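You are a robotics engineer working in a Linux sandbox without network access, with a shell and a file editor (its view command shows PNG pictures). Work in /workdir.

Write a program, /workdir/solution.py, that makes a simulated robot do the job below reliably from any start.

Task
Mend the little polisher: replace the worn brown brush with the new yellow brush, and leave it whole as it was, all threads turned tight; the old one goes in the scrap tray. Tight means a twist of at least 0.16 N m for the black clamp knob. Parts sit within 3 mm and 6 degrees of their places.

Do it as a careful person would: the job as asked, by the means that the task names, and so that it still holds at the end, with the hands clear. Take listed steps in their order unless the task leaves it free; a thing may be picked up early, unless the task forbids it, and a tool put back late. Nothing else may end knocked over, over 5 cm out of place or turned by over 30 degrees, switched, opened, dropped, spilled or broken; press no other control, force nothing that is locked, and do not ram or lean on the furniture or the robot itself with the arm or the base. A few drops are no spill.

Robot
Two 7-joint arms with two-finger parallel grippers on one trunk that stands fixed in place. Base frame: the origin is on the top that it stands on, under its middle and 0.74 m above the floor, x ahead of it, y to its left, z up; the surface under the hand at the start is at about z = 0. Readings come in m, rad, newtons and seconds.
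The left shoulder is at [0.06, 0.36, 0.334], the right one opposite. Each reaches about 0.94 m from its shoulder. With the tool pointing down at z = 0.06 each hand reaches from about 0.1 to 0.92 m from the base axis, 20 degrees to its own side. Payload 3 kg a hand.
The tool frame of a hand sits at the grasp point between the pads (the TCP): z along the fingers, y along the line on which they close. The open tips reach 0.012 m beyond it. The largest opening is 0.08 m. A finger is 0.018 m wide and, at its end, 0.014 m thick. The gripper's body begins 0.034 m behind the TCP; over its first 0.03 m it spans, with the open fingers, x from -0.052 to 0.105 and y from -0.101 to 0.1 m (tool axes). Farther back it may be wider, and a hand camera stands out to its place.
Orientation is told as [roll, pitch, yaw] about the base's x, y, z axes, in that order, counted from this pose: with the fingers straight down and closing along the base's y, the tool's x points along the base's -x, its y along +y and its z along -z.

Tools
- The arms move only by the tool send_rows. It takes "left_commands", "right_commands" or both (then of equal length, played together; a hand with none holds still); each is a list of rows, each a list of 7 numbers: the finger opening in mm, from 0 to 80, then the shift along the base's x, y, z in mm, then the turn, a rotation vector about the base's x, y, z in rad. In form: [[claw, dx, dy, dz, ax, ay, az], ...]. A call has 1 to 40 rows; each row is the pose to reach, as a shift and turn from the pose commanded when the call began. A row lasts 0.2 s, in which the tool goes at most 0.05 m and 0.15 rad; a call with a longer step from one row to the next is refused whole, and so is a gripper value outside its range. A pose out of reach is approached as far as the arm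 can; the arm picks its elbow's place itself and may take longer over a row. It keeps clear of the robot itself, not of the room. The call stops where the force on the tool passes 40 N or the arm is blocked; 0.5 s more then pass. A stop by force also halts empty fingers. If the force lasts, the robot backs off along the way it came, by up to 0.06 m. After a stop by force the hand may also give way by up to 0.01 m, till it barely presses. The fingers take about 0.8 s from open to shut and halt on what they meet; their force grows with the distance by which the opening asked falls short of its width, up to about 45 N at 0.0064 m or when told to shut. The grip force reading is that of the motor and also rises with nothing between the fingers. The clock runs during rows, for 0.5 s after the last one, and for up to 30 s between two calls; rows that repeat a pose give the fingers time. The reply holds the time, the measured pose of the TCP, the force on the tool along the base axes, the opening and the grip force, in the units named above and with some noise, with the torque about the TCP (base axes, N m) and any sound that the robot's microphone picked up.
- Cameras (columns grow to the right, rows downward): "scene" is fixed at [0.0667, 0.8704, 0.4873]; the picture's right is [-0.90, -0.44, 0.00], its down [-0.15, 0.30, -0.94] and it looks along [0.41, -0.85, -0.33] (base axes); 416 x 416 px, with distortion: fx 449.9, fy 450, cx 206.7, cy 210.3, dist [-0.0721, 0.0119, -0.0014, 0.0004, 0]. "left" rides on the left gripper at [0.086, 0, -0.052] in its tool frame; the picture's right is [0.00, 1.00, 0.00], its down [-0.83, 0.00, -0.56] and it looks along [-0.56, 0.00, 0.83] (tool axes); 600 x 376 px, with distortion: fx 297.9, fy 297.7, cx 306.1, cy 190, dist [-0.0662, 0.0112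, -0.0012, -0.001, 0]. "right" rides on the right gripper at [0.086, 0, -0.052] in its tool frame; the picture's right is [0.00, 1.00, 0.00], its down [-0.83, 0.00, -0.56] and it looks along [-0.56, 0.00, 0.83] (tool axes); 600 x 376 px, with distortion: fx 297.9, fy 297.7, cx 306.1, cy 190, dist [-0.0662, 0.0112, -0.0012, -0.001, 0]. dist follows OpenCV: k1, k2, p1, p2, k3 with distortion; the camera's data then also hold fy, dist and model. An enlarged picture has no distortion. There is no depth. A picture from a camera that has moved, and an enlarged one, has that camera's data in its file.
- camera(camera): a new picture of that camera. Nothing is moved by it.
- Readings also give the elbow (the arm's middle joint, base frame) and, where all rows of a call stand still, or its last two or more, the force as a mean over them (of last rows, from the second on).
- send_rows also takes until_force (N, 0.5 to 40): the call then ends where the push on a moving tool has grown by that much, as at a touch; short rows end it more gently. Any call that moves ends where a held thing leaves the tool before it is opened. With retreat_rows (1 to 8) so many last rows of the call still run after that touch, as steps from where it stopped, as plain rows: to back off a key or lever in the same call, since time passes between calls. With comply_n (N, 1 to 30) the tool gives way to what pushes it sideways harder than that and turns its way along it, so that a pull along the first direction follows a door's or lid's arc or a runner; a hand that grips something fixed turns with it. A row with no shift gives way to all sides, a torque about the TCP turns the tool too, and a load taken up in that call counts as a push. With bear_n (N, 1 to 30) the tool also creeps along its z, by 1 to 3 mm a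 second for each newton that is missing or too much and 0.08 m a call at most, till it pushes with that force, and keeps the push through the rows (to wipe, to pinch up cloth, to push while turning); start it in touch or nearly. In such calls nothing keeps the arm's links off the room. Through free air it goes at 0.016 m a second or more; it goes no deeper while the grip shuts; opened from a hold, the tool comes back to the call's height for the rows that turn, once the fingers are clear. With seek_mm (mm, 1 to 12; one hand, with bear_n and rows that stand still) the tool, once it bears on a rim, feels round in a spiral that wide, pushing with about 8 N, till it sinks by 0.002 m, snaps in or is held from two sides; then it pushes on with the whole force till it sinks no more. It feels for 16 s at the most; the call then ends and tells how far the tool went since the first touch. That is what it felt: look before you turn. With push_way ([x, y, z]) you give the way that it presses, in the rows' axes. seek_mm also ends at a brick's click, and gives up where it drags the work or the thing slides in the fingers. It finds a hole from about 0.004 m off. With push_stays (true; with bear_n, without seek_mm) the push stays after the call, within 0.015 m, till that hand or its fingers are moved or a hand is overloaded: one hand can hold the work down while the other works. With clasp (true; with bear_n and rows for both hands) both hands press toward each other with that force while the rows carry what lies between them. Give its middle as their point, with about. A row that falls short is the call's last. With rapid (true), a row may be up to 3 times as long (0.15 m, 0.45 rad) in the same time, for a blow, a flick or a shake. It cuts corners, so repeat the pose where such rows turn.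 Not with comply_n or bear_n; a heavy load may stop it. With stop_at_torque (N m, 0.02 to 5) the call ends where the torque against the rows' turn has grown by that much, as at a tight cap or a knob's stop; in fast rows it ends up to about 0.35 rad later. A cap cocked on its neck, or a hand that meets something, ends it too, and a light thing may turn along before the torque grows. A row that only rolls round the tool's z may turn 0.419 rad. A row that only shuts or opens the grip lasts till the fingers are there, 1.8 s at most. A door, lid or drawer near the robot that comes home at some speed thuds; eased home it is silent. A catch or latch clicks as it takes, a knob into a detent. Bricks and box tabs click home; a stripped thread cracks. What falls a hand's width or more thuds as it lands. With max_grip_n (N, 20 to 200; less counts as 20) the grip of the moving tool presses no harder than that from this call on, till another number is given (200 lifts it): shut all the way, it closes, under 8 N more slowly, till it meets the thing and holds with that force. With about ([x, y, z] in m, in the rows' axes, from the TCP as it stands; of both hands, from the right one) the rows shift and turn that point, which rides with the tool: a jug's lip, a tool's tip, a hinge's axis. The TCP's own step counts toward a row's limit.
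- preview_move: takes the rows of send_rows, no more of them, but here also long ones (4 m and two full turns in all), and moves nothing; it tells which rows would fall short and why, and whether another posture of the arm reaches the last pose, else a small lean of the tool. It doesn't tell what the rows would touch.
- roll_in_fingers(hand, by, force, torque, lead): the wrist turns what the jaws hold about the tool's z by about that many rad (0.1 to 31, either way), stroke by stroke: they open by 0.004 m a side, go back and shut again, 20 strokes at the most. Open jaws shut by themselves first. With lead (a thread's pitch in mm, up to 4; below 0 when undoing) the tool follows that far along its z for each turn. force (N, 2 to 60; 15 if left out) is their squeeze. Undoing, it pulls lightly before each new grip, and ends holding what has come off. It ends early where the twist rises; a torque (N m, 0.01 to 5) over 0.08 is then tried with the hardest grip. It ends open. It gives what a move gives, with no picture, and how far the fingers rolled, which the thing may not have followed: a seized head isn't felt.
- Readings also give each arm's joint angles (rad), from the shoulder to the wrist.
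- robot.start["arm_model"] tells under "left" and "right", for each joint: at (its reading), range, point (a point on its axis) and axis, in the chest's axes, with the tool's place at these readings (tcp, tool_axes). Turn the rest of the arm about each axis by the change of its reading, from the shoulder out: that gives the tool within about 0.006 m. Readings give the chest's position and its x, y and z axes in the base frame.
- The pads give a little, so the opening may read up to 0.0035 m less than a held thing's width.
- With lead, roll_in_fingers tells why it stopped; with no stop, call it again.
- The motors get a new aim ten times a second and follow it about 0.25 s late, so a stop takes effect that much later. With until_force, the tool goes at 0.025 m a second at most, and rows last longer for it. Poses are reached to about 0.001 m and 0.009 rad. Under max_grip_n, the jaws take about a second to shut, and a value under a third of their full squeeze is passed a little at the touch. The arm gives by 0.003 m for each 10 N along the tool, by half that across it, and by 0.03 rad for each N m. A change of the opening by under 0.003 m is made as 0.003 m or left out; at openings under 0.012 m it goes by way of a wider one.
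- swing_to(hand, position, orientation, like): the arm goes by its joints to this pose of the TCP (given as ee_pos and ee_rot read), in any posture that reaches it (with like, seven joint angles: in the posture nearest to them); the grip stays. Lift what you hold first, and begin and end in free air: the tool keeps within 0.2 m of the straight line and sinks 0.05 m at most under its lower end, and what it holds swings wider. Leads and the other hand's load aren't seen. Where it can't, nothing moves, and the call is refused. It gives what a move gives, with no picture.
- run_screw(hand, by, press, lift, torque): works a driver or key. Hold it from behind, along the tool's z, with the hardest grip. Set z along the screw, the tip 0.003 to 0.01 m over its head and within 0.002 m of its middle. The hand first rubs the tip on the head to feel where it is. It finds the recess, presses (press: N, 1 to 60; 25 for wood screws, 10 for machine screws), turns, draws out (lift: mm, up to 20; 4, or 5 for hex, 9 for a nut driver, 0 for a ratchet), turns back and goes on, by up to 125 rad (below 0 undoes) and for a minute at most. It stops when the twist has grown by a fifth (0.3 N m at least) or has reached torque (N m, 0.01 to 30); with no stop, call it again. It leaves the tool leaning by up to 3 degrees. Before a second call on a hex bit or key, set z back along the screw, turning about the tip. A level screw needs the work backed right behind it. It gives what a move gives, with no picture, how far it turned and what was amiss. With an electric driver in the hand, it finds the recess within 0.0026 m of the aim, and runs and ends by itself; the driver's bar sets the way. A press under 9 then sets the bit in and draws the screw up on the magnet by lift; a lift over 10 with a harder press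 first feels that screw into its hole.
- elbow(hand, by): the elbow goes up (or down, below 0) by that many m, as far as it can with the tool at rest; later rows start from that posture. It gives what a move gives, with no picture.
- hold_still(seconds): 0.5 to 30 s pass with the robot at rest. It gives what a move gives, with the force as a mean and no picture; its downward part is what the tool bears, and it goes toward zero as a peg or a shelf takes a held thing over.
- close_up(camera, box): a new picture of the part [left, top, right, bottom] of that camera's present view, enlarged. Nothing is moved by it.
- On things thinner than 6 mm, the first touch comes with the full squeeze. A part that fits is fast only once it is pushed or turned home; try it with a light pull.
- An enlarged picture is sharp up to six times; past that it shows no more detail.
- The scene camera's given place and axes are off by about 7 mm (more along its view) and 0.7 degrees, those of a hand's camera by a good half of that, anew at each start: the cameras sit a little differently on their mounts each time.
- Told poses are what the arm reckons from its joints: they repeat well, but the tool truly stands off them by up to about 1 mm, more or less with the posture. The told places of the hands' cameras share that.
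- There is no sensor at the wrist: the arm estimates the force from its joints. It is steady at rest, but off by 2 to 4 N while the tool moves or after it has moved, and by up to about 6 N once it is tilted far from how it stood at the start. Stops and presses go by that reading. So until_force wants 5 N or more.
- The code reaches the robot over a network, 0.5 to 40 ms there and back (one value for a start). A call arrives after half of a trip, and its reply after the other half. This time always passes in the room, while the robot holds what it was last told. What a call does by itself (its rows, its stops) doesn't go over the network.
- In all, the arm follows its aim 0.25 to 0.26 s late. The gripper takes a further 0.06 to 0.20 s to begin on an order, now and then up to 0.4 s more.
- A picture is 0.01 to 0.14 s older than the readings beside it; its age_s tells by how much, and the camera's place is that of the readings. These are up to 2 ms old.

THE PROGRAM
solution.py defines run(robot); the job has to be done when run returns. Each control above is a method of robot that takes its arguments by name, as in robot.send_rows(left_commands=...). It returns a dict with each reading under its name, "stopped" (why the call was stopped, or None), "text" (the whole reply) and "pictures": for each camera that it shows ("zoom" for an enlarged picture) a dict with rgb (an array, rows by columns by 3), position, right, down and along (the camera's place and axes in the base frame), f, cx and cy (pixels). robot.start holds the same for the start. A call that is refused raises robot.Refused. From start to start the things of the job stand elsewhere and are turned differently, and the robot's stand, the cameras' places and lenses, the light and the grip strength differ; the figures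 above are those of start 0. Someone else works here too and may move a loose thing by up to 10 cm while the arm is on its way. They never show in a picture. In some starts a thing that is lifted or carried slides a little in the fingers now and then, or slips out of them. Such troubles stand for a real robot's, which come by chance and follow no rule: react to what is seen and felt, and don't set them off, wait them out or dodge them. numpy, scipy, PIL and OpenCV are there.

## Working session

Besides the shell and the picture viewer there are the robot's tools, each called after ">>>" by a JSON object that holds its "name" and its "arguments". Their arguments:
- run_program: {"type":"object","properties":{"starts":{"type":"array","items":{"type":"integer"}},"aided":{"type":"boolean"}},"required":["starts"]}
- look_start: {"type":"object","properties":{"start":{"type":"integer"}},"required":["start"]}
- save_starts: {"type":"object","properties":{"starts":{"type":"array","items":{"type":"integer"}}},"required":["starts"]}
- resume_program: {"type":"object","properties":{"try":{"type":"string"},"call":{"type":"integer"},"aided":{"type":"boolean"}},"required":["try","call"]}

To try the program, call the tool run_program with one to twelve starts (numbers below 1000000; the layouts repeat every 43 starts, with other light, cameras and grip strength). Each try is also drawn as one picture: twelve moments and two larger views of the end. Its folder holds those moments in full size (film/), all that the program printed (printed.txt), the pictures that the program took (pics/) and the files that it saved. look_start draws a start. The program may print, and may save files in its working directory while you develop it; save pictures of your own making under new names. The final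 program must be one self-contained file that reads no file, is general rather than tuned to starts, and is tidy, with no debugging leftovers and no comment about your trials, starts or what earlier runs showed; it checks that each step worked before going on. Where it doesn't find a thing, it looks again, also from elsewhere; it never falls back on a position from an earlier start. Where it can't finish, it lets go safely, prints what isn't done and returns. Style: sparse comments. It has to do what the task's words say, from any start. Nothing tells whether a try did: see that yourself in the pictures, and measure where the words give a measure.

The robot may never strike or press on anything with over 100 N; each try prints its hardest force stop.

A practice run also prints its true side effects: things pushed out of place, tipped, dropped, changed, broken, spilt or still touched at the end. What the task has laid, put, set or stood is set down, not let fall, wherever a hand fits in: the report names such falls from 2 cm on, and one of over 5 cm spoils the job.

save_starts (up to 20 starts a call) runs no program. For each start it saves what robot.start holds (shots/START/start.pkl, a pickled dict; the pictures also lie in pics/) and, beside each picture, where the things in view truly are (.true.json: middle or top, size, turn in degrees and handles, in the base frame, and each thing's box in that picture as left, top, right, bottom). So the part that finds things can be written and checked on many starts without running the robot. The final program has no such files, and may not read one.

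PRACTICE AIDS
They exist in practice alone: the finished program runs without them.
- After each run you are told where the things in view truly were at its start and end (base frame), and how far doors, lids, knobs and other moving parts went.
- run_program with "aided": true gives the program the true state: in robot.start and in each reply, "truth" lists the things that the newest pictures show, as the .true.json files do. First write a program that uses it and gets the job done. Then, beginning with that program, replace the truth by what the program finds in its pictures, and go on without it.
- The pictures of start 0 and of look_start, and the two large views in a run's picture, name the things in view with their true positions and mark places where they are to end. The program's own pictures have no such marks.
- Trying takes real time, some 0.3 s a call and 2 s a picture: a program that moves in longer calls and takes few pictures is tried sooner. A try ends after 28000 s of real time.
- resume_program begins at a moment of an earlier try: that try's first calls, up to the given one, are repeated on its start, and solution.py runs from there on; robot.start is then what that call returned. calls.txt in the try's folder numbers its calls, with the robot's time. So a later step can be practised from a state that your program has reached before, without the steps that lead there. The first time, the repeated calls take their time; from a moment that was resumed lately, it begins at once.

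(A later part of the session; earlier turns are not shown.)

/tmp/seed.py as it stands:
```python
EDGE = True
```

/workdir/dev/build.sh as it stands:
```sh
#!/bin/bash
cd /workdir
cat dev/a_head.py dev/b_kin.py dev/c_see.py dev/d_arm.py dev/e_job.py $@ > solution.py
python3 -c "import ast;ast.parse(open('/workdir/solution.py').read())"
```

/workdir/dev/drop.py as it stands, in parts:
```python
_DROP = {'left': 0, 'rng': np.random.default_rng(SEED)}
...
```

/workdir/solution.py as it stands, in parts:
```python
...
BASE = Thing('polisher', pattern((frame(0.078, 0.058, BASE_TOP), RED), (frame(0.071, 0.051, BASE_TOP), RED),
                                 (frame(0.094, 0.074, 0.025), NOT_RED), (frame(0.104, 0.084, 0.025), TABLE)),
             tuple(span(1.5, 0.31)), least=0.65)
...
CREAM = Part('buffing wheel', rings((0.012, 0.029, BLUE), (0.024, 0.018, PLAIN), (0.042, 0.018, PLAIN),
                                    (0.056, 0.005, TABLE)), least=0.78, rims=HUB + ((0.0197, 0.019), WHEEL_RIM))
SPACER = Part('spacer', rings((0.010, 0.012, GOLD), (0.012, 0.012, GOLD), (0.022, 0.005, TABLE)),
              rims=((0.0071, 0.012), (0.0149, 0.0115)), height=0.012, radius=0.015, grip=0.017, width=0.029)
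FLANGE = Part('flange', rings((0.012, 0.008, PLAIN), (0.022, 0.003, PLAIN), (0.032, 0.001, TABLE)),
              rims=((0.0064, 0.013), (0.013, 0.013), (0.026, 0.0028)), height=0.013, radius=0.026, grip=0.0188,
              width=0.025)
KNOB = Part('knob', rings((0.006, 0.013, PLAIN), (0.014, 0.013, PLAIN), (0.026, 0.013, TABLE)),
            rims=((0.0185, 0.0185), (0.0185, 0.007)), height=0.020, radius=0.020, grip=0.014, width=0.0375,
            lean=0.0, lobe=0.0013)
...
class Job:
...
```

```bash
cd /workdir && sed -n 960,1410p solution.py
```

```text
        yaws = arm.bearing(xy) + turns
        each = np.repeat(yaws, len(heights))
        points = np.tile([at(xy, z) for z in heights], (len(turns), 1)) - standoff * heading(each)
        merits = arm.merit(points, stance(each, lean), self.solids(arm, but)).reshape(len(turns), -1).min(1)
        merits[np.abs(turns) > 2.45] = -1
        for point, yaw in arm.blocked:
            merits[(np.abs(wrap(yaws - yaw)) < 0.4) & (apart(point, xy) < 0.025)] = -1
        best = (np.tanh(merits) - 0.04 * np.abs(turns)).argmax()
        return merits[best], yaws[best]

    def site(self, arm, part, thing, lean=None):
        """Merit and yaw for handling a part on the spindle, in the tray or where it lies."""
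        foot = self.seat(part) if thing is BASE else TRAY_FLOOR if thing is TRAY else self.floors[part]
        heights = (*np.linspace(foot + part.grip, TRAVEL, 4), HIGH)
        return self.approach(arm, self.spots[thing], heights, part.lean if lean is None else lean, but=thing)

    def serves(self, arm, part, goal):
        return arm.calibrated and self.site(arm, part, goal)[0] > 0

    def parking(self, arm, part):
        """A free place for the held part, from where it can be brought to its goal, and the yaw to set it down."""
        fetcher = arm if self.serves(arm, part, TRAY if part is WORN else BASE) else self.other(arm)
        visits = dict.fromkeys([(arm, round(arm.level, 1)), (fetcher, round(part.lean, 1))])
        cells, room = self.room
        room = np.minimum(room, distance(self.solids(arm), cells)) - part.radius
        stretch = np.maximum(apart(cells.T, arm.chain.shoulder), 0.6)
        from_mast = np.minimum(apart(cells.T, (0, 0)), 0.25)
        cost = apart(cells.T, arm.aim) + 2 * (stretch - from_mast) - 3 * np.minimum(room, 0.06)
        places, tried = [], []
        for i in np.argsort(cost):
            if len(places) >= 20 or len(tried) >= 120:
                break
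            if room[i] > 0.025 and all(apart(cells[i], other) > 0.03 for other in tried):
                tried.append(cells[i])
                merits, yaws = zip(*(self.approach(each, cells[i], (part.grip, 0.12, TRAVEL, HIGH), lean,
                                                   yaws=span(3.1, 0.3)) for each, lean in visits))
                if min(merits) > 0.1:
                    turn = abs(yaws[0] - arm.bearing(cells[i]))
                    places.append((cost[i] + 0.04 * turn - 0.3 * min(*merits, 0.7), i, yaws[0]))
        if not places:
            raise Trouble(f'there is no free place for the {part.name}')
        _, i, yaw = min(places)
        return cells[i], yaw

    def travel(self, arm, point, yaw, lean):
        """Go to a pose: just over the spindle's height if that way is clear, else high up."""
        points, rots = arm.route(point, yaw, lean, TRAVEL)
        high = points[:, 2] >= TRAVEL - 1e-6
        merits = arm.merit(points[high], rots[high], self.solids(arm))
        if merits.min() > np.clip(min(merits[0], merits[-1]), 0, 0.4) - 0.05:
            arm.raise_elbow()
            if not arm.follow(points, rots, settle=1):
                return
        if arm.vault(point, yaw, lean):
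            arm.baulk(point, yaw)

    def activate(self, arm):
        self.other(arm).rest()

    def choose(self, part, goal):
        """The arm and lean to take a part with, and the goal; None for it if the part has to be parked on the way."""
        source = BASE if part in self.stack else part

        def score(arm, lean, end, least):
            merit = min(self.site(arm, part, place, lean)[0] for place in (source, end) if place)
            if merit <= least or not arm.calibrated and BASE in (source, end):
                return 0
            reach = 0 if end or least else min(apart(self.spots[source], arm.chain.shoulder), 0.45)
            return min(merit - least, 0.7) + 0.1 * (not arm.resting) + 2 * reach

        ways = [([part.lean], goal, 0), ([part.lean], None, 0)]
        ways += [([0.0, LEAN / 2, LEAN], None, least) for least in (0, -0.2) if source is part]
        for leans, end, least in ways:
            scores = {(arm, lean): score(arm, lean, end, least) for arm in self.arms for lean in leans}
            arm, lean = max(scores, key=scores.get)
            if scores[arm, lean] > 0:
                self.activate(arm)
                return arm, lean, end
        raise Trouble(f'neither arm can reach the {part.name}')

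    # Measuring

    def calibrate(self, arm):
        """Find how the camera sits, from the buffing wheel as seen on the way down to it."""
        self.activate(arm)
        arm.release(80)
        for _ in range(4):
            heights = (0.34, 0.275, 0.215)
            merit, yaw = self.approach(arm, self.spots[BASE], heights, LEAN, but=BASE)
            if merit <= 0:
                return
            spot = self.spots[BASE]
            try:
                self.travel(arm, at(spot, heights[0]), yaw, LEAN)
                if not self.find(BASE, [arm.look()], spot, (0.13, 0.13)):
                    self.hunt(arm, BASE, spot)
                    continue
            except Again:
                continue
            if apart(spot, self.spots[BASE]) > 0.02:
                continue
            views = []
            for z in heights:
                arm.glide(at(self.spots[BASE], z), settle=2)
                views.append(arm.look(mask=False))
            mount, middle, share = mount_by_part(views, arm.mount, WHEEL, at(self.spots[BASE], self.seat(CREAM)))
            if share > 0.45:
                arm.mount, arm.calibrated = mount, True
                self.spots[BASE][:2] = middle
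                return

    def measure_spindle(self, view):
        """Note where the view shows the spindle; returns whether it does."""
        part = COLLAR if not self.stack else WHEEL if KNOB in self.stack else self.stack[-1]
        z = part.grip + (COLLAR_TOP if not self.stack else self.seat(CREAM if part is WHEEL else part))
        spot = self.spots[BASE]
        params, share = fit(view, part, at(spot, z), (0.003, 0.003, 0, 0, 0, 0))
        seen = search([view], HALF_HIDDEN_BASE, spot, (0.13, 0.13))
        if seen is not None and share < 0.6:
            # A fit that bears out the known place needs fewer edges.
            share += 0.1 * (apart(seen, spot) < 0.015 and np.linalg.norm(params) < 0.0015)
            shift, better = fit(view, part, at(seen, z), (0.008, 0.008, 0, 0, 0, 0))
            if better > share:
                spot, params, share = seen, shift, better
        if share > 0.38:
            self.spots[BASE] = spot + at(params, 0)
        return share > 0.38

    def lookout(self, arm, target, radius, yaw, lean):
        """Go where a ring on the target shows beside the held part."""
        view = arm.look_past()
        axes = stance(yaw) @ TOOL_DOWN
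        shifts = lattice((0, 0.06, 0.11, 0.16, 0.22), (0, -0.08, 0.08, -0.15, 0.15, -0.22, 0.22), (0, 0.06))
        points = at(target, TRAVEL) + shifts[np.argsort(np.linalg.norm(shifts * [1, 1.5, 2], axis=1))] @ axes.T
        rots = stance(np.full(len(points), yaw), lean)
        merits = np.minimum(*(arm.merit(p, rots, self.solids(arm)) for p in (points, points * [1, 1, 0] + HIGH * UP)))
        scores = []
        for point, merit in zip(points, merits):
            view.place(point, rots[0], arm.mount)
            free = merit > 0.2 and all(apart(point, other) > 0.025 for other, _ in arm.blocked)
            scores.append(free * view.shows(view.pixels(target + circle(radius, 0, 16))).mean())
        self.travel(arm, points[np.argmax(scores)], yaw, lean)
        return arm.look_past()

    def reach_spindle(self, arm, part):
        """Come near the spindle and measure it; returns the yaw to work there from."""
        for _ in range(4):
            spot = self.spots[BASE]
            merit, yaw = self.site(arm, part, BASE)
            if merit <= 0:
                break
            if arm.held:
                view = self.lookout(arm, at(spot, self.seat(part)), 0.028, yaw, part.lean)
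            else:
                self.travel(arm, at(spot, TRAVEL), self.site(arm, FLANGE, BASE)[1] if part is KNOB else yaw, LEAN)
                view = arm.look()
            if not self.measure_spindle(view):
                self.hunt(arm, BASE, spot)
            elif apart(spot, self.spots[BASE]) < 0.012:
                self.notice(view)
                return yaw
        raise Again

    def measure_part(self, view, part):
        """Note where a close view shows a part; returns how it lies, None if that is unclear."""
        spot, floor = self.spots[part], self.floors[part]
        lies = (part, *TUMBLED.get(part, ()))
        fits = [(*fit(view, lie, at(spot, z + lie.grip), (0.007, 0.007, 0, 0, 0, 0.53 if lie.lobe else 0)), lie, z)
                for lie in lies if lie.rims for z in {floor, 0.0}]
        params, share, lie, z = max(fits, key=lambda each: each[1])
        if share > (0.56 if lie.aside else 0.42):
            self.spots[part], self.floors[part] = at(spot + params[:3], 0.0), z
            return lie
        for lie in lies:
            seen = search([view], lie, spot, (0.015, 0.015), floor)
            if seen is not None:
                self.spots[part] = seen
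                return lie
        return None

    # Handling

    def lift(self, arm, clear):
        """Draw the held part straight up till the TCP is at the clear height."""
        for _ in range(4):
            if not arm.feel(clear, 14, step=0.01):
                return
            arm.glide(arm.aim + at(np.clip(arm.reading('wrist_force') * 1e-4, -5e-4, 5e-4), -0.001))
        arm.feel(self.seat(arm.held) + arm.held.grip - 0.002, 8)
        arm.release()
        raise Again

    def straddle(self, arm, part, yaw, foot):
        """Bring the open fingers round a part on the spindle; returns False if they land on something."""
        self.travel(arm, at(self.spots[BASE], TRAVEL), yaw, part.lean)
        return arm.descend(foot + part.grip, step=0.01)

    def take_off(self, arm, part):
        arm.release()
        if not self.straddle(arm, part, self.reach_spindle(arm, part), self.seat(part)):
            raise Again
        if part is KNOB:
            self.tight = False
            if not arm.spin(self.spots[BASE], 36):
                raise Again
            if not any('come off' in arm.roll(-12)[0] for _ in range(8)):
                raise Trouble("the knob doesn't come off")
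        if not arm.grasp(part):
            raise Again
        self.lift(arm, SPINDLE_TOP + part.grip + 0.008)
        self.stack.remove(part)

    def pick_up(self, arm, part, lean):
        """Take a part from the table; returns whether it is held fit to go on to its goal."""
        arm.release()
        spot = self.spots[part]
        self.travel(arm, at(spot, TRAVEL), self.site(arm, part, part, lean)[1], lean)
        self.locate(arm, part, spot)
        if apart(spot, self.spots[part]) > 0.015 or apart(spot, arm.aim) > 0.015:
            raise Again
        arm.move(at(self.spots[part], self.floors[part] + part.grip + 0.06), settle=2)
        view = arm.look()
        seen = self.measure_part(view, part)
        if not seen:
            self.notice(view)
        lie, spot, floor = seen or part, self.spots[part], self.floors[part]
        if apart(spot, arm.aim) > 0.025:
            raise Again
        if lie is part:
            arm.move(at(spot, floor + part.grip + (0.04 if seen else 0.06)))
        else:
            self.reach_tumbled(arm, part, lie)
        level = arm.descend(lie.grip)
        if not (level and arm.pinch_rim(part, lie) if lie.aside else arm.grasp(part, lie.width)):
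            if not level:
                arm.blocked.append((spot, arm.yaw))
            elif not seen:
                self.decoys.append(post(spot, 0.01, 1))
            arm.glide(arm.aim + 0.03 * UP)
            raise Again
        del self.spots[part], self.floors[part]
        arm.move(arm.aim + 0.03 * UP, step=0.008)
        if not lie.rims:
            # Set down at a lean, it tips over on to a face.
            arm.level = LEAN
        elif lie is not part:
            self.hand_over(arm, lie)
        return seen is part and level and floor != PERCH

    def reach_tumbled(self, arm, part, lie):
        """Bring the open fingers straight over a part that isn't upright."""
        spot, z = self.spots[part], self.floors[part] + lie.grip
        yaws = None if lie.rims else spot[2] + np.array([0, np.pi])
        standoff, opening = (STANDOFF, 80) if lie.aside else (0.0, 72)
        merit, yaw = self.approach(arm, spot, (z, TRAVEL, HIGH), 0.0, part, yaws, standoff)
        if merit <= 0:
            arm.blocked += [(spot, yaw) for yaw in span(3.2, 0.7)]
            raise Again
        arm.release(opening)
        self.travel(arm, at(spot, z + 0.04) - standoff * heading(yaw), yaw, 0.0)

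    def hand_over(self, giver, lie):
        """Turn the held part over: the other hand takes it from the far end."""
        taker, part = self.other(giver), giver.held
        out, yaw = np.array([0, taker.side, 0]), taker.side * np.pi / 2
        far_end = MEETING - lie.aside * UP + (lie.grip + part.grip - part.height) * out
        sideways = stance(yaw, np.pi / 2)
        taker.release(62)
        if (giver.follow(*giver.route(MEETING, -yaw, np.pi / 2, MEETING[2]))
                or taker.follow(*taker.route(far_end + 0.1 * out, yaw, np.pi / 2, MEETING[2]))
                or taker.glide(taker.aim, sideways @ Rot.from_euler('z', yaw).as_matrix(), swivel=0.3)):
            raise Trouble(f"the hands can't meet to turn the {part.name} over")
        taker.glide(far_end, step=0.01, until_force=8)
        if taker.grasp(part):
            taker.level = 0.0
            giver.release(80)
        giver.glide(MEETING - 0.1 * out + lie.aside * UP)
        taker.glide(MEETING + 0.1 * out)
        taker.glide(taker.aim, sideways, swivel=0.3)

    def set_down(self, arm, xy, floor, yaw):
        """Returns False, with the part still held, if something is in the way."""
        part = arm.held
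        z = floor + part.grip
        self.travel(arm, at(xy, z + 0.04), yaw, arm.level)
        arm.feel(z + 0.01, 6)
        if arm.touch(z - 0.005) > z + 0.018:
            arm.glide(at(xy, TRAVEL))
            return False
        arm.release(max(55, arm.opening + 25))
        self.spots[part], self.floors[part] = at(xy, 0.0), floor
        arm.glide(at(xy, z + 0.04), step=0.015)
        arm.glide(at(xy, TRAVEL), settle=1)
        self.locate(arm, part, xy)
        return True

    def park(self, arm):
        self.activate(arm)
        for _ in range(3):
            cell, yaw = self.parking(arm, arm.held)
            if self.set_down(arm, cell, 0.0, yaw):
                return
            cells, room = self.room
            room[:] = np.minimum(room, np.linalg.norm(cells - cell, axis=1) - 0.08)
        raise Trouble(f'there is no free place for the {arm.held.name}')

    def scrap(self, arm, part):
        for _ in range(4):
            spot = self.spots[TRAY]
            merit, yaw = self.site(arm, part, TRAY)
            if merit <= 0:
                break
            view = self.lookout(arm, at(spot, 0.01), 0.075, yaw, part.lean)
            if not self.find(TRAY, [view], spot, (0.13, 0.13)):
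                self.hunt(arm, TRAY, spot)
            elif apart(spot, self.spots[TRAY]) < 0.02 and self.set_down(arm, self.spots[TRAY], TRAY_FLOOR, yaw):
                return
        raise Again

    def put_on(self, arm, part):
        yaw = self.reach_spindle(arm, part)
        clear = SPINDLE_TOP + part.grip + 0.008
        arm.move(at(self.spots[BASE], clear), stance(yaw, part.lean), settle=1)
        offset = 0.0 if part is KNOB else arm.in_fingers()
        if offset is None:
            raise Again
        arm.move(at(self.spots[BASE], clear - 0.003) - offset * heading(yaw), step=0.004, settle=1)
        if not (arm.catch_tip() if part is KNOB else arm.slide_on(self.seat(part) + part.grip)):
            self.lift(arm, clear)
            raise Again
        arm.release()
        self.stack.append(part)
        if part is KNOB:
            self.tighten(arm)
        else:
            arm.feel(SPINDLE_TOP + 0.02, 12, step=0.02)

    def tighten(self, arm):
        """Screw the knob down, and feel with shut fingers whether it has come down all the way."""
        if not arm.spin(self.spots[BASE], -30):
            raise Slip(arm)
        top, firm = self.seat(KNOB) + KNOB.height, False
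        for _ in range(8):
            stopped, rolled = arm.roll(15, torque=TWIST)
            if firm and 'twist' in stopped and rolled < 2:
                break
            firm = 'twist' in stopped
            arm.glide(at(self.spots[BASE], self.seat(KNOB) + KNOB.grip - 0.001))
        else:
            raise Trouble("the knob doesn't come tight")
        arm.release(60)
        arm.glide(at(self.spots[BASE], top + 0.025))
        arm.fingers(0)
        self.tight = abs(arm.touch(top + 0.008) - 0.012 - top) < 0.002
        arm.glide(at(arm.aim, TRAVEL))

    def recover(self, part, arm, lost):
        """Find a part that has slipped: feel for it on the spindle if it was lost there, else look for it."""
        self.activate(arm)
        arm.release()
        arm.feel(max(arm.aim[2], TRAVEL), 12, step=0.02)
        if part in self.stack:
            self.stack.remove(part)
        if apart(lost, self.spots[BASE]) < 0.03:
            yaw, foot = self.site(arm, part, BASE)[1], KNOB_ON_TIP if part is KNOB else self.seat(part)
            if any(self.straddle(arm, part, yaw, foot) for _ in range(2)) and arm.grasp(part):
                self.stack.append(part)
            arm.release()
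            arm.feel(SPINDLE_TOP + 0.03, 12, step=0.02)
        if part not in self.stack:
            self.locate(arm, part, lost)

    def carry(self, part, goal):
        arm, lean, goal = self.choose(part, goal)
        if part in self.stack:
            self.take_off(arm, part)
        elif not self.pick_up(arm, part, lean):
            return
        if goal is BASE:
            self.put_on(arm, part)
        elif goal is TRAY:
            self.scrap(arm, part)

    def bring(self, part, goal):
        """Bring a part to the goal: the spindle (BASE), the TRAY, or anywhere on the table (None)."""
        slip, self.decoys = None, []
        for arm in self.arms:
            arm.blocked.clear()
        for _ in range(20):
            holders = [arm for arm in self.arms if arm.held]
            try:
                if slip:
                    self.recover(part, *slip)
                    slip = None
                elif holders:
                    self.park(holders[0])
                elif self.home(part) is not goal or part is KNOB and goal is BASE and not self.tight:
                    self.carry(part, goal)
                else:
                    return
            except Again:
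                continue
            except Slip as event:
                print(f'The {part.name} has slipped from the fingers.')
                slip = event.args[0], event.args[0].pos
        raise Trouble(f"the {part.name} can't be brought to its place")

    def mend(self):
        self.survey()
        for arm in sorted(self.arms, key=lambda arm: apart(arm.chain.shoulder, self.spots[BASE])):
            self.calibrate(arm)
        for part in reversed(OVER_THE_BRUSH):
            self.bring(part, None)
        self.bring(WORN, TRAY)
        for part in (YELLOW, *OVER_THE_BRUSH):
            self.bring(part, BASE)

    def withdraw(self):
        """Put down what is still held and take the hands clear."""
        for arm in sorted(self.arms, key=lambda arm: arm.resting):
            with suppress(Trouble):
                if arm.held:
                    self.park(arm)
            with suppress(Trouble):
                if arm.held:
                    arm.feel(0.0, 6)
                arm.release(max(55, arm.opening))
            with suppress(Trouble):
                arm.rest()

    def undone(self):
        steps = {'put the worn brush in the tray': self.home(WORN) is TRAY,
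                 **{f'fit the {part.name}': part in self.stack and WORN not in self.stack
                    for part in (YELLOW, *OVER_THE_BRUSH)},
                 'tighten the knob': self.tight and WORN not in self.stack}
        return [step for step, done in steps.items() if not done]


def run(robot):
    job = Job(robot)
    try:
        job.mend()
        print('The polisher is mended.')
    except Trouble as trouble:
        print(f'Stopped: {trouble}. Not done: {", ".join(job.undone())}.')
    finally:
        job.withdraw()
```

```bash
cd /workdir && cat dev/drop.py dev/debug.py && cat dev/fake.py | head -150
```

```text
_DROP = {'left': 0, 'rng': np.random.default_rng(SEED)}
_follow3 = Arm.follow


def _follow4(self, points, rots, settle=0, **options):
    high = np.flatnonzero((points[:, 2] > 0.06) & (points[:, 2] < 0.3))
    if self.held and _DROP['left'] > 0 and len(points) > 8 and len(high) > 3 and not options and _DROP.get('armed'):
        _DROP['left'] -= 1
        k = int(_DROP['rng'].choice(high[:-2]))
        name = self.held.name
        if k > 1:
            _follow3(self, points[:k - 1], rots[:k - 1])
        k0 = max(k - 1, 0)
        p, R = points[k0:k + 3], rots[k0:k + 3]
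        op = np.full(len(p), self.opening); op[1:] = self.opening + 14
        rows = np.c_[op, 1000 * (p - self.aim), Rot.from_matrix(R @ self.aim_rot.T).as_rotvec()].tolist()
        self.held = None
        self.call('send_rows', **{f'{self.name}_commands': rows})
        self.aim, self.aim_rot, self.opening = self.pos, self.rot, op[-1]
        _log(f'DROP {name} from {_fmt(points[k])}')
        _DROP['armed'] = False
        raise Slip(self)
    return _follow3(self, points, rots, settle, **options)


Arm.follow = _follow4
_pick, _take, _rec = Job.pick_up, Job.take_off, Job.recover


def _pick2(self, arm, part, lean):
    out = _pick(self, arm, part, lean)
    _DROP['armed'] = out
    return out


def _take2(self, arm, part):
    _take(self, arm, part)
    _DROP['armed'] = True


def _rec2(self, part, arm, lost):
    try:
        _rec(self, part, arm, lost)
    finally:
        t = _TRUTH.get(_NAMES[part.name])
        _log(f'LANDED {part.name} {t["centre"]} tilt {t["tilt"]}')


Job.pick_up, Job.take_off, Job.recover = _pick2, _take2, _rec2


# ---- dev wrapper ----
import time as _time, traceback as _tb, functools as _ft
_LOG = []
_TRUTH = {}
_STATE = {'depth': 0, 'job': None, 'n': 0, 'pic': 0}
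_NAMES = {'polisher': 'little polisher', 'scrap tray': 'scrap tray', 'leaflet': 'polisher leaflet', 'worn brush': 'worn brown brush',
          'yellow brush': 'new yellow brush', 'black brush': 'black shine brush', 'buffing wheel': 'cream buffing wheel',
          'spacer': 'brass spacer', 'flange': 'steel flange', 'knob': 'black clamp knob'}


def _fmt(v):
    if isinstance(v, (Thing, Arm)):
        return v.name
    if isinstance(v, View):
        return f'view{getattr(v, "no", "")}'
    if isinstance(v, np.ndarray):
        return np.array2string(v, precision=4, suppress_small=True, separator=',', max_line_width=200) if v.size < 9 else f'arr{v.shape}'
    if isinstance(v, (float, np.floating)):
        return f'{v:.4f}'
    if isinstance(v, (tuple, list)):
        return '(' + ','.join(_fmt(x) for x in v[:8]) + ')'
    return str(v)


def _log(text):
    job = _STATE['job']
    t = job.arms[0].state['time_s'] if job else 0
    with open('log.txt', 'a') as f:
        f.write(f'{t:6.1f} #{_STATE["n"]:<3d} ' + ' ' * _STATE['depth'] + text + '\n')


def _err(job, thing):
    tr = _TRUTH.get(_NAMES.get(thing.name))
    if tr is None or thing not in job.spots:
        return ''
    c = tr.get('centre', tr.get('top'))
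    return f' spot={_fmt(job.spots[thing])} err_mm={np.round(1000 * (job.spots[thing][:2] - np.array(c[:2])), 1)}'


def _wrap(owner, name, quiet=False):
    fn = getattr(owner, name) if owner else globals()[name]

    @_ft.wraps(fn)
    def inner(*a, **k):
        shown = a[1:] if owner is Job else a
        head = f'{name}(' + ','.join(_fmt(x) for x in shown) + ')'
        if not quiet:
            _log(head)
        _STATE['depth'] += 1
        t0 = _time.process_time()
        try:
            out = fn(*a, **k)
        except BaseException as e:
            _STATE['depth'] -= 1
            _log(f'!! {name} raised {type(e).__name__} {e} line {_tb.extract_tb(e.__traceback__)[-1].lineno}')
            raise
        _STATE['depth'] -= 1
        extra = ''
        if name == 'find':
            extra = _err(a[0], a[1])
        if name in ('measure_spindle', 'calibrate'):
            extra = _err(a[0], BASE)
        if name == 'measure_part':
            extra = _err(a[0], a[2])
        if quiet or out is not None or extra:
            _log(f'{head if quiet else name} -> {_fmt(out)}{extra}' + (f' cpu {_time.process_time() - t0:.1f}' if quiet else ''))
        return out
    if owner:
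        setattr(owner, name, inner)
    else:
        globals()[name] = inner


for _n in ('survey hunt travel calibrate lookout reach_spindle lift take_off pick_up set_down park scrap put_on tighten recover bring withdraw hand_over straddle reach_tumbled').split():
    _wrap(Job, _n)
for _n in 'find parking choose measure_spindle measure_part'.split():
    _wrap(Job, _n, True)
for _n in 'vault baulk in_fingers grasp roll spin catch_tip slide_on dab touch pinch_rim'.split():
    _wrap(Arm, _n, True)
for _n in 'fit mount_by_pads mount_by_part'.split():
    _wrap(None, _n, True)

_follow = Arm.follow


def _follow2(self, points, rots, settle=0, **options):
    out = _follow(self, points, rots, settle, **options)
    if out == 'fell short':
        _log(f'  [fell short {self.name} at {_fmt(self.pos)} yaw {self.yaw:.2f} wanted {_fmt(points[-1])} rot {turn_between(self.rot, rots[-1]):.2f} q {_fmt(self.reading("joint angles"))}]')
    return out


Arm.follow = _follow2
_call, _look, _init = Arm.call, Arm.look, Job.__init__
_VIEWS = []


def _call2(self, tool, **options):
    _STATE['n'] += 1
    reply = _call(self, tool, **options)
    for tr in reply.get('truth') or []:
        _TRUTH[tr['name']] = tr
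    if tool != 'camera' and 'time_s' in reply:
        _q = self.chain.inverse(self.pos[None], self.rot[None])[0]
        _e = self.chain.forward(_q)[2][0, 3]
        with open('q.txt', 'a') as f:
            f.write(f"{reply['time_s']:.1f} #{_STATE['n']} {tool[:5]} {self.name} {np.round(self.pos, 2)} yaw {np.arctan2(-self.rot[0, 1], self.rot[1, 1]):.2f} q {np.round(self.reading('joint angles'), 2)} elbow {np.round(self.reading('elbow'), 2)} plan {np.round(_e, 2)} off {np.linalg.norm(self.reading('elbow') - _e):.2f}\n")
    if reply.get('stopped'):
        _log(f'  [{tool} {self.name} pos={_fmt(self.pos)} F={_fmt(self.reading("wrist_force"))} w={self.width:.4f} stop={(reply.get("stopped") or "")[:70]}]')
    for key in reply:
        if 'sound' in key or 'heard' in key:
            _log(f'  [sound {reply[key]}]')
    return reply


def _look2(self, mask=True):
    view = _look(self, mask)
    _STATE['pic'] += 1
    if np.linalg.norm(self.pos - self.aim) > 0.001 or turn_between(self.rot, self.aim_rot) > 0.012:
        _log(f'  [off aim {_fmt(1000 * (self.pos - self.aim))} {turn_between(self.rot, self.aim_rot):.3f}]')
    view.no = _STATE['pic']
    _VIEWS.append(dict(no=view.no, n=_STATE['n'], arm=self.name, picture={k: v for k, v in view.picture.items()}, pos=view.pos, rot=view.rot,
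                       mount=self.mount.copy(), width=self.width, held=self.held.name if self.held else None,
                       truth={k: dict(v) for k, v in _TRUTH.items()}))
    return view


def _init2(self, robot):
    _init(self, robot)
    _STATE['job'] = self
    for tr in robot.start.get('truth') or []:
        _TRUTH[tr['name']] = tr


Arm.call, Arm.look, Job.__init__ = _call2, _look2, _init2
_run = run


def run(robot):
    import pickle
    try:
        _run(robot)
    except BaseException:
        _log(_tb.format_exc())
        print(_tb.format_exc()[-600:])
    finally:
        pickle.dump(_VIEWS, open('views.pkl', 'wb'))
        print('calls', _STATE['n'], 'pics', _STATE['pic'], 'time', _STATE['job'].arms[0].state['time_s'], 'cpu', round(_time.process_time()))
"""Kinematic stand-in: runs the planning of the whole job without physics or vision."""
import sys,pickle,json,glob,collections,multiprocessing as mp
exec(open('/tmp/clean.py').read())
NM={'little polisher':BASE,'scrap tray':TRAY,'polisher leaflet':LEAFLET,'new yellow brush':YELLOW}
def layout(n):
    out={}
    for k in (n,n+43,n+86):
        for f in glob.glob(f'/workdir/shots/{k}/pics/*.true.json'):
            d=json.load(open(f))
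            for t in (d if isinstance(d,list) else d.get('things',d)):
                if t['name'] in NM:
                    c=t.get('centre',t.get('top')); out[NM[t['name']]]=np.array([c[0],c[1],np.radians(t['yaw'])])
    if TRAY not in out: out[TRAY]=np.array([0.26,out[BASE][1]+0.25,1.57])
    if YELLOW not in out: out[YELLOW]=np.array([out[BASE][0],out[BASE][1]-0.2*np.sign(out[TRAY][1]-out[BASE][1]),0])
    if LEAFLET in out:
        x,y,a=out[LEAFLET]; a+=np.pi/2; out[LEAFLET]=np.r_[(np.array([x,y,0])-0.0965*heading(a))[:2],a]
    return out
def one(arg):
    n,seed=arg; rng=np.random.default_rng([n,seed])
    class R: pass
    r=R(); r.start=pickle.load(open(f'/workdir/shots/{n}/start.pkl','rb')); job=Job(r); st=job.arms[0].state; ev=collections.Counter(); notes=[]
    def put(arm,p,Rm):
        q,sl=arm.chain.inverse(p[None],Rm[None])
        st[f'{arm.name}_ee_pos']=p; st[f'{arm.name}_ee_rot']=Rot.from_matrix(Rm@TOOL_DOWN).as_euler('xyz'); st[f'{arm.name}_joint angles']=q[0]; st[f'{arm.name}_elbow']=arm.chain.forward(q)[2][0,3]
        arm.aim,arm.aim_rot=p,Rm
    def follow(self,points,rots,settle=0,**o):
        self.resting=False
        q,sl=self.chain.inverse(points,rots); c,rad=self.chain.balls(q)
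        room=(distance(job.solids(self),c[:,2:])-rad[2:]).min(1)
        if room[points[:,2]>0.21].min(initial=1)<-0.005: notes.append(f'HIT {self.name} {points[room.argmin()].round(2)} {room.min():.3f}')
        if sl.min()<-0.05:
            k=max((sl<-0.05).argmax()-1,0); notes.append(f'short {self.name} {points[k].round(2)}'); put(self,points[k],rots[k]); return 'fell short'
        put(self,points[-1],rots[-1]); ev['rows']+=len(points)
    def swing(self,p,Rm):
        if self.chain.inverse(p[None],Rm[None])[1][0]<0: notes.append(f'refused {self.name} {p.round(2)}'); return 'refused'
        self.resting=False; put(self,p,Rm); ev['swing' if apart(p,self.rest_point)>0.01 else 'rest']+=1
    def look(self,mask=True):
        v=View.__new__(View); v.picture=r.start['pictures'][self.name]; v.place(self.pos,self.rot,self.mount); v.clear=np.ones((376,600),np.uint8); v.colours=np.ones((376,600),np.uint16)
        for sd in (-1,1):
            v.hide(lattice([-0.011,0.011],sd*(0.015+np.array([0,0.016])),[-0.008,0.012])); v.hide(np.r_[lattice([-0.011,0.011],sd*(0.015+np.array([0.006,0.018])),[-0.006]),lattice([-0.013,0.013],sd*(0.015+np.array([0.012,0.04])),[-0.035])])
        return v
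    def grasp(self,part,width=None): self.held,self.level=part,self.lean; return True
    def feel(self,z,force,step=0.006):
        if self.glide(at(self.aim,z+(0.004 if step==0.002 else 0)),step=0.03): self.baulk(self.aim,self.yaw)
        return False
    Arm.follow,Arm.swing,Arm.look,Arm.grasp,Arm.feel=follow,swing,look,grasp,feel
    Arm.catch_tip=lambda s:True; Arm.fingers=lambda s,o:None; Arm.spin=lambda s,c,a:True; Arm.roll=lambda s,b,**o:('come off twist',0); Arm.in_fingers=lambda s:0.0; Arm.raise_elbow=lambda s:None
    def tighten(s,arm): s.tight=True
    moved=set()
    def locate(s,arm,part,mid):
        if seed and part in s.spots and part not in moved and s.stack[:1]!=[WORN] and part is not WORN and rng.random()<0.35:
            moved.add(part)
            for _ in range(50):
                p=s.spots[part]+rng.uniform(0.05,0.1)*heading(rng.uniform(0,6.3))
                if distance([*FIXTURES,*s.bodies(part),post((0.06,0.36),0.1,1),post((0.06,-0.36),0.1,1)],at(p,0))>part.radius+0.01 and p[0]>0.04: s.spots[part]=p; break
    def survey(s):
        s.spots.update(layout(n)); s.floors[YELLOW]=0.0
        for a in s.arms: put(a,a.rest_point,stance(a.rest_yaw,LEAN)); a.resting=True
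        cells=lattice(np.arange(0,0.7,0.025),np.arange(-0.8,0.8,0.025),[0.0]); s.room=cells,np.minimum(np.minimum(cells[:,0]+0.005,0.7-cells[:,0]),0.62-np.abs(cells[:,1]))
    def calibrate(s,arm):
        m,yaw=s.approach(arm,s.spots[BASE],(HIGH,0.275,0.215),LEAN,but=BASE); arm.calibrated=m>0
        if m>0: s.activate(arm); s.travel(arm,at(s.spots[BASE],0.34),yaw,LEAN)
        else: notes.append(f'uncal {arm.name}')
    _ch=CH
    def choose(s,part,goal):
        o=_ch(s,part,goal)
        if o[2] is not goal or o[1]!=part.lean: notes.append(f'relay {part.name} {s.spots.get(part,np.zeros(3))[:2].round(2)} lean {o[1]:.1f}')
        return o
    Job.tighten,Job.locate,Job.survey,Job.calibrate,Job.choose=tighten,locate,survey,calibrate,choose
    Job.measure_spindle=lambda s,v:True; Job.notice=lambda s,v:None; Job.find=lambda s,*a,**k:True; Job.measure_part=lambda s,v,p:p
    try: job.mend(); res='ok'
    except Trouble as e: res=f'FAIL {e} '+str({k.name:v[:2].round(2).tolist() for k,v in job.spots.items() if k.name in str(e) or k is BASE})
    return n,seed,res,dict(ev),notes
CH=Job.choose
if __name__=='__main__':
    seeds=eval(sys.argv[1]); ns=eval(sys.argv[2]) if len(sys.argv)>2 else range(43)
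    tot=collections.Counter()
    with mp.Pool(mp.cpu_count(),maxtasksperchild=1) as P:
        for n,seed,res,ev,notes in P.imap(one,[(n,s) for s in seeds for n in ns]):
            tot.update(ev); tot[res[:4]]+=1
            if notes or res!='ok': print(n,seed,res,'|',' ; '.join(list(dict.fromkeys(notes))[:3]),len(notes))
    print(dict(tot))
```

```bash
cd /workdir && time python3 dev/fake.py "[0]" 2>&1 | tail -15; cat dev/x12.py; cat dev/restore.py; ls -d */ | head; ls tries 2>/dev/null | tail -20
```

```text
30 0 ok | relay spacer [0.3 0. ] lean 0.4 1
{'rows': 40417, 'rest': 105, 'ok': 43, 'swing': 46}


def run(robot):
    import pickle
    now = dict(robot.start)
    robot.start = pickle.load(open('/workdir/shots/12928/start.pkl', 'rb'))
    job = Job(robot)
    job.arms[0].state.update({k: v for k, v in now.items() if k != 'arm_model'})
    for arm in job.arms:
        arm.aim, arm.aim_rot, arm.opening = arm.pos, arm.rot, 1000 * arm.width
    views = []
    for arm in job.arms:
        arm.release(80)
        arm.rest()
        arm.mount, share = mount_by_pads(arm.look(mask=False), arm.mount)
        arm.calibrated = True
    job.stack = [YELLOW, SPACER]
    job.spots = {BASE: np.array([0.278, 0.139, np.radians(-46)]), TRAY: np.array([0.26, 0.335, np.pi / 2]), LEAFLET: np.array([0.494, 0.105, np.radians(2)])}
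    for part, xy in {BLACK: (0.363, 0.011), CREAM: (0.174, -0.175), FLANGE: (0.376, -0.125), KNOB: (0.443, 0.0), WORN: (0.257, 0.334)}.items():
        job.spots[part], job.floors[part] = at(xy, 0.0), TRAY_FLOOR if part is WORN else 0.0
    cells = lattice(np.arange(0.1, 0.55, 0.025), np.arange(-0.6, 0.6, 0.025), [0.0])
    job.room = cells, np.full(len(cells), 0.2)
    try:
        job.bring(BLACK, BASE)
    finally:
        pass


def restore(robot, start, run_name, stack, spots, resting):
    import pickle
    first = pickle.load(open(f'/workdir/shots/{start}/start.pkl', 'rb'))
    V = pickle.load(open(f'/workdir/runs/{run_name}/views.pkl', 'rb'))
    now = dict(robot.start)
    robot.start = dict(first)
    job = Job(robot)
    job.arms[0].state.update({k: v for k, v in now.items() if k != 'arm_model'})
    for arm in job.arms:
        arm.mount = [w for w in V if w['arm'] == arm.name][-1]['mount']
        arm.calibrated, arm.resting = True, arm.name in resting
        arm.aim, arm.aim_rot, arm.opening = arm.pos, arm.rot, 1000 * arm.width
    job.stack = stack
    for thing, spot in spots.items():
        job.spots[thing] = np.array(spot, float)
        if isinstance(thing, Part):
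            job.floors[thing] = TRAY_FLOOR if thing is WORN else 0.0
    vs = [View(w['picture'], w['pos'], w['rot'], w['mount']) for w in V if w['no'] in (2, 4, 5, 6)]
    cells = lattice(np.arange(0, 0.7, 0.005), np.arange(-0.8, 0.8, 0.005), [0.0]).reshape(140, -1, 3)
    free = np.any([v.read(v.colours, v.pixels(cells), smooth=False) >> TABLE & 1 for v in vs], 0)
    job.room = cells[::5, ::5].reshape(-1, 3), 0.005 * ndimage.distance_transform_edt(np.pad(free, 1))[1:-1:5, 1:-1:5].ravel()
    return job


def tell(name):
    t = _TRUTH[_NAMES[name]]
    print(name, t['centre'], 'tilt', t['tilt'], 'yaw', t['yaw'])
    return np.array(t['centre']), np.radians(t['yaw'])
dev/
pics/
runs/
shots/
start0/
real	2m0.953s
user	3m55.115s
sys	0m0.756s
```

```bash
cd /workdir && grep -l "_DROP\|SEED" dev/*.py; ls runs | tail -40 | tr '\n' ' '; echo; for f in $(grep -l "_DROP\|SEED" dev/x*.py); do echo "== $f"; cat $f; done; cat dev/ev.py; cat dev/check.py
```

```text
dev/drop.py
dev/x3.py
041_start8624 041_start8625 041_start8626 041_start8630 041_start8635 041_start8642 043_start8606 044_start8606 045_start8606 046_start8606 047_start12902 047_start12905 047_start12907 047_start12908 047_start12911 047_start12912 047_start12913 047_start12915 047_start12917 047_start12918 047_start12919 047_start12921 048_start12922 048_start12923 048_start12924 048_start12926 048_start12928 048_start12929 048_start12930 048_start12931 048_start12932 048_start12934 048_start12935 048_start12936 050_start12928 051_start12928 052_start12928 053_start12928 054_start12928 055_start12928 
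== dev/x3.py


def _run(robot):
    job = restore(robot, 6, '018_start6', [], {BASE: (0.224, -0.098, -1.55), TRAY: (0.26, 0.135, 1.57), LEAFLET: (0.424, -0.19, -0.17),
        YELLOW: (0.196, -0.321, 0), SPACER: (0.4, 0.2, 0), BLACK: (0.299, 0.324, 0), CREAM: (0.099, 0.098, 0), FLANGE: (0.4, 0.099, 0),
        KNOB: (0.374, 0, 0), WORN: (0.259, 0.138, 0)}, ('right',))
    for part, n in ((YELLOW, 1), (SPACER, 3), (BLACK, 2), (CREAM, 2), (FLANGE, 3), (KNOB, 3)):
        _DROP['left'] = n
        try:
            job.bring(part, BASE)
        except Trouble as e:
            print('TROUBLE', e)
            job.withdraw()
    job.withdraw()
import sys,glob,re
for d in sorted(glob.glob(f'/workdir/runs/{sys.argv[1]}_start*')):
    print('==',d.split('/')[-1])
    try: L=open(d+'/log.txt').read().split('\n')
    except FileNotFoundError: continue
    last=None; n=0
    for l in L:
        if 'bring(' in l or 'tighten(' in l: last=l.strip()
        if re.search(r'DROP|LANDED|hand_over\(|raised|sound|-> False|hunt\(|recover\(|Traceback|in_fingers.*None|right_up\(',l) or ('fell short' in l and 'pos' not in l and not re.search(r',0\.1[678]\d* *\] yaw',l)) or ('stop=' in l and 'the force on the tool ch' not in l and 'come off' not in l and 'twist' not in l):
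            if 'raised' in l and not re.search(r'!! (put_on|pick_up|take_off|park|scrap|bring|tighten|survey|calibrate|recover|withdraw|right_up) ',l): continue
            n+=1
            if n>int(sys.argv[2] if len(sys.argv)>2 else 14): continue
            if last: print(last[:60]); last=None
            print(re.sub(r' +',' ',l)[:150])
    print(n,'events')
import sys,glob,json,cv2,numpy as np
run=sys.argv[1]; spec=eval(sys.argv[2])
def crop(d,p,size,last=3):
    best=None
    for f in sorted(glob.glob(d+'/pics/*.json')):
        c=json.load(open(f)); v=np.array(p)-c['position']; z=v@c['along']
        if z<0.08: continue
        u=c['cx']+c['f']*(v@c['right'])/z; w=c['cy']+c['f']*(v@c['down'])/z; h=int(size*c['f']/z)
        if 0.6*h<u<600-0.6*h and 0.6*h<w<376-0.6*h and not (150<u<460 and w>200): best=(f,int(u),int(w),h)
    if not best: return np.zeros((210,210,3),np.uint8)
    f,u,w,h=best; im=np.pad(cv2.imread(f[:-4]+'png'),((400,400),(400,400),(0,0)))[w+400-h:w+400+h,u+400-h:u+400+h]
    im=cv2.resize(im,(210,210),interpolation=cv2.INTER_CUBIC); cv2.putText(im,d.split('start')[1]+' #'+f.split('/')[-1][:3],(2,14),0,0.5,(0,255,255),1); return im
ims=[]
for s,(bx,by,tx,ty) in spec.items():
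    d=f'/workdir/runs/{run}_start{s}'
    ims+=[crop(d,[tx,ty,0.01],0.11),crop(d,[bx,by,0.1],0.09)]
while len(ims)%6: ims.append(ims[0]*0)
cv2.imwrite('/tmp/m.png',np.vstack([np.hstack(ims[i:i+6]) for i in range(0,len(ims),6)]))
```

```bash
cd /workdir && cat > dev/x13.py <<'EOF'


_bring13 = Job.bring


def _bring14(self, part, goal):
    _DROP['left'] = {SPACER: 2, FLANGE: 2, KNOB: 2, CREAM: 1}.get(part, 0) if goal is BASE else 0
    _DROP['armed'] = False
    return _bring13(self, part, goal)


Job.bring = _bring14
EOF
printf '\n\nSEED = 131\n' > /tmp/seed.py && dev/build.sh dev/debug.py /tmp/seed.py dev/drop.py dev/x13.py && tail -5 solution.py
```

```text
    _DROP['armed'] = False
    return _bring13(self, part, goal)


Job.bring = _bring14
```

>>> {"name": "run_program", "arguments": {"starts": [17206,17209,17210,17214], "aided": true}}

```text
start 17206: the program ran to its end; ended at 546 s after 313 calls; force stops 0; side effects: none; picture: runs/056_start17206/film.png
truly, at the start (base frame, m): little polisher middle [0.224, -0.098, 0.085], turned -89.0 degrees; new yellow brush middle [0.196, -0.321, 0.015], turned 80.0 degrees; black shine brush middle [0.224, -0.098, 0.102], turned -89.0 degrees; cream buffing wheel middle [0.224, -0.098, 0.131], turned -89.0 degrees; steel flange middle [0.224, -0.098, 0.152], turned -89.0 degrees; black clamp knob middle [0.224, -0.098, 0.169], turned -89.0 degrees; worn brown brush middle [0.224, -0.098, 0.061], turned -89.0 degrees; scrap tray top [0.26, 0.135, 0.004], turned -90.0 degrees; polisher leaflet middle [0.519, -0.207, 0.133], turned -100.0 degrees; shoelace box middle [0.7, -0.58, 0.05], turned -97.0 degrees
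truly, at the end (base frame, m): little polisher middle [0.224, -0.098, 0.085], turned -89.0 degrees; new yellow brush middle [0.225, -0.098, 0.061], turned 103.0 degrees; brass spacer middle [0.106, 0.168, 0.014], turned 113.0 degrees; black shine brush middle [0.425, 0.25, 0.015], turned -163.0 degrees; cream buffing wheel middle [0.3, 0.325, 0.015], turned -112.0 degrees; steel flange middle [0.425, 0.125, 0.007], turned -61.0 degrees; black clamp knob middle [0.374, 0.0, 0.01], turned -91.0 degrees; worn brown brush middle [0.257, 0.136, 0.019], turned -159.0 degrees
The spacer has slipped from the fingers.
Stopped: neither arm can reach the spacer. Not done: fit the spacer, fit the black brush, fit the buffing wheel, fit the flange, fit the knob, tighten the knob.
calls 313 pics 46 time 545.9 cpu 13

start 17209: the program ran to its end; ended at 817 s after 488 calls; force stops 0; side effects: sp spacer was dropped, not set down; sp flange was dropped, not set down; picture: runs/056_start17209/film.png
truly, at the start (base frame, m): little polisher middle [0.33, -0.022, 0.085], turned -156.0 degrees; new yellow brush middle [0.281, -0.275, 0.015], turned 156.0 degrees; black shine brush middle [0.33, -0.022, 0.102], turned -156.0 degrees; cream buffing wheel middle [0.33, -0.022, 0.131], turned -156.0 degrees; steel flange middle [0.33, -0.022, 0.152], turned -156.0 degrees; black clamp knob middle [0.33, -0.022, 0.169], turned -156.0 degrees; worn brown brush middle [0.33, -0.022, 0.061], turned -156.0 degrees; scrap tray top [0.26, 0.235, 0.004], turned -90.0 degrees; polisher leaflet middle [0.602, 0.05, 0.133], turned -86.0 degrees; waterproofing spray can middle [0.71, 0.53, 0.095], turned -90.0 degrees; leather grease tin middle [0.69, 0.42, 0.018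], turned -60.0 degrees
truly, at the end (base frame, m): little polisher middle [0.33, -0.022, 0.085], turned -156.0 degrees; new yellow brush middle [0.33, -0.023, 0.061], turned -31.0 degrees; black shine brush middle [0.33, -0.023, 0.102], turned -163.0 degrees; cream buffing wheel middle [0.33, -0.022, 0.131], turned -78.0 degrees; steel flange middle [0.33, -0.022, 0.152], turned -121.0 degrees; worn brown brush middle [0.255, 0.235, 0.019], turned -47.0 degrees; scrap tray top [0.26, 0.235, 0.004], turned -90.0 degrees
The spacer has slipped from the fingers.
The spacer has slipped from the fingers.
The buffing wheel has slipped from the fingers.
The flange has slipped from the fingers.
The flange has slipped from the fingers.
The knob has slipped from the fingers.
The knob has slipped from the fingers.
Stopped: neither arm can reach the knob. Not done: fit the knob, tighten the knob.
calls 488 pics 89 time 816.5 cpu 21

start 17210: the program ran to its end; ended at 508 s after 289 calls; force stops 0; side effects: none; picture: runs/056_start17210/film.png
truly, at the start (base frame, m): little polisher middle [0.322, -0.202, 0.085], turned -91.0 degrees; new yellow brush middle [0.181, -0.456, 0.015], turned -84.0 degrees; black shine brush middle [0.322, -0.202, 0.102], turned -91.0 degrees; cream buffing wheel middle [0.322, -0.202, 0.131], turned -91.0 degrees; steel flange middle [0.322, -0.202, 0.152], turned -91.0 degrees; black clamp knob middle [0.322, -0.202, 0.169], turned -91.0 degrees; worn brown brush middle [0.322, -0.202, 0.061], turned -91.0 degrees; scrap tray top [0.26, 0.035, 0.004], turned -90.0 degrees; polisher leaflet middle [0.63, -0.064, 0.133], turned -88.0 degrees
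truly, at the end (base frame, m): little polisher middle [0.322, -0.202, 0.085], turned -91.0 degrees; new yellow brush middle [0.322, -0.202, 0.061], turned -13.0 degrees; brass spacer middle [0.362, -0.118, 0.046], turned 132.0 degrees; black shine brush middle [0.274, 0.226, 0.015], turned 68.0 degrees; cream buffing wheel middle [0.399, 0.076, 0.015], turned 76.0 degrees; steel flange middle [0.425, -0.024, 0.007], turned 25.0 degrees; black clamp knob middle [0.176, -0.15, 0.01], turned -124.0 degrees; worn brown brush middle [0.256, 0.04, 0.019], turned -4.0 degrees; scrap tray top [0.257, 0.037, 0.004], turned -91.0 degrees
The spacer has slipped from the fingers.
The spacer has slipped from the fingers.
Stopped: neither arm can reach the spacer. Not done: fit the spacer, fit the black brush, fit the buffing wheel, fit the flange, fit the knob, tighten the knob.
calls 289 pics 45 time 507.9 cpu 12

start 17214: the program ran to its end; ended at 962 s after 559 calls; force stops 0; side effects: sp spacer was dropped, not set down; sp flange was dropped, not set down; picture: runs/056_start17214/film.png
truly, at the start (base frame, m): little polisher middle [0.3, -0.092, 0.085], turned -124.0 degrees; new yellow brush middle [0.036, -0.122, 0.015], turned 178.0 degrees; black shine brush middle [0.3, -0.092, 0.102], turned -124.0 degrees; cream buffing wheel middle [0.3, -0.092, 0.131], turned -124.0 degrees; steel flange middle [0.3, -0.092, 0.152], turned -124.0 degrees; black clamp knob middle [0.3, -0.092, 0.169], turned -124.0 degrees; worn brown brush middle [0.3, -0.092, 0.061], turned -124.0 degrees; scrap tray top [0.21, 0.135, 0.004], turned -90.0 degrees; polisher leaflet middle [0.556, -0.13, 0.133], turned -89.0 degrees; shoelace box middle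 [0.65, -0.58, 0.05], turned -97.0 degrees; waterproofing spray can middle [0.66, 0.43, 0.095], turned -90.0 degrees
truly, at the end (base frame, m): little polisher middle [0.3, -0.092, 0.085], turned -124.0 degrees; new yellow brush middle [0.299, -0.092, 0.061], turned -126.0 degrees; black shine brush middle [0.3, -0.093, 0.102], turned -137.0 degrees; cream buffing wheel middle [0.3, -0.093, 0.131], turned -134.0 degrees; steel flange middle [0.299, -0.093, 0.152], turned 151.0 degrees; black clamp knob middle [0.3, -0.092, 0.169], turned 125.0 degrees; worn brown brush middle [0.208, 0.135, 0.019], turned 147.0 degrees
The spacer has slipped from the fingers.
The spacer has slipped from the fingers.
The buffing wheel has slipped from the fingers.
The flange has slipped from the fingers.
The flange has slipped from the fingers.
The knob has slipped from the fingers.
The knob has slipped from the fingers.
The polisher is mended.
calls 559 pics 93 time 961.7 cpu 21
```

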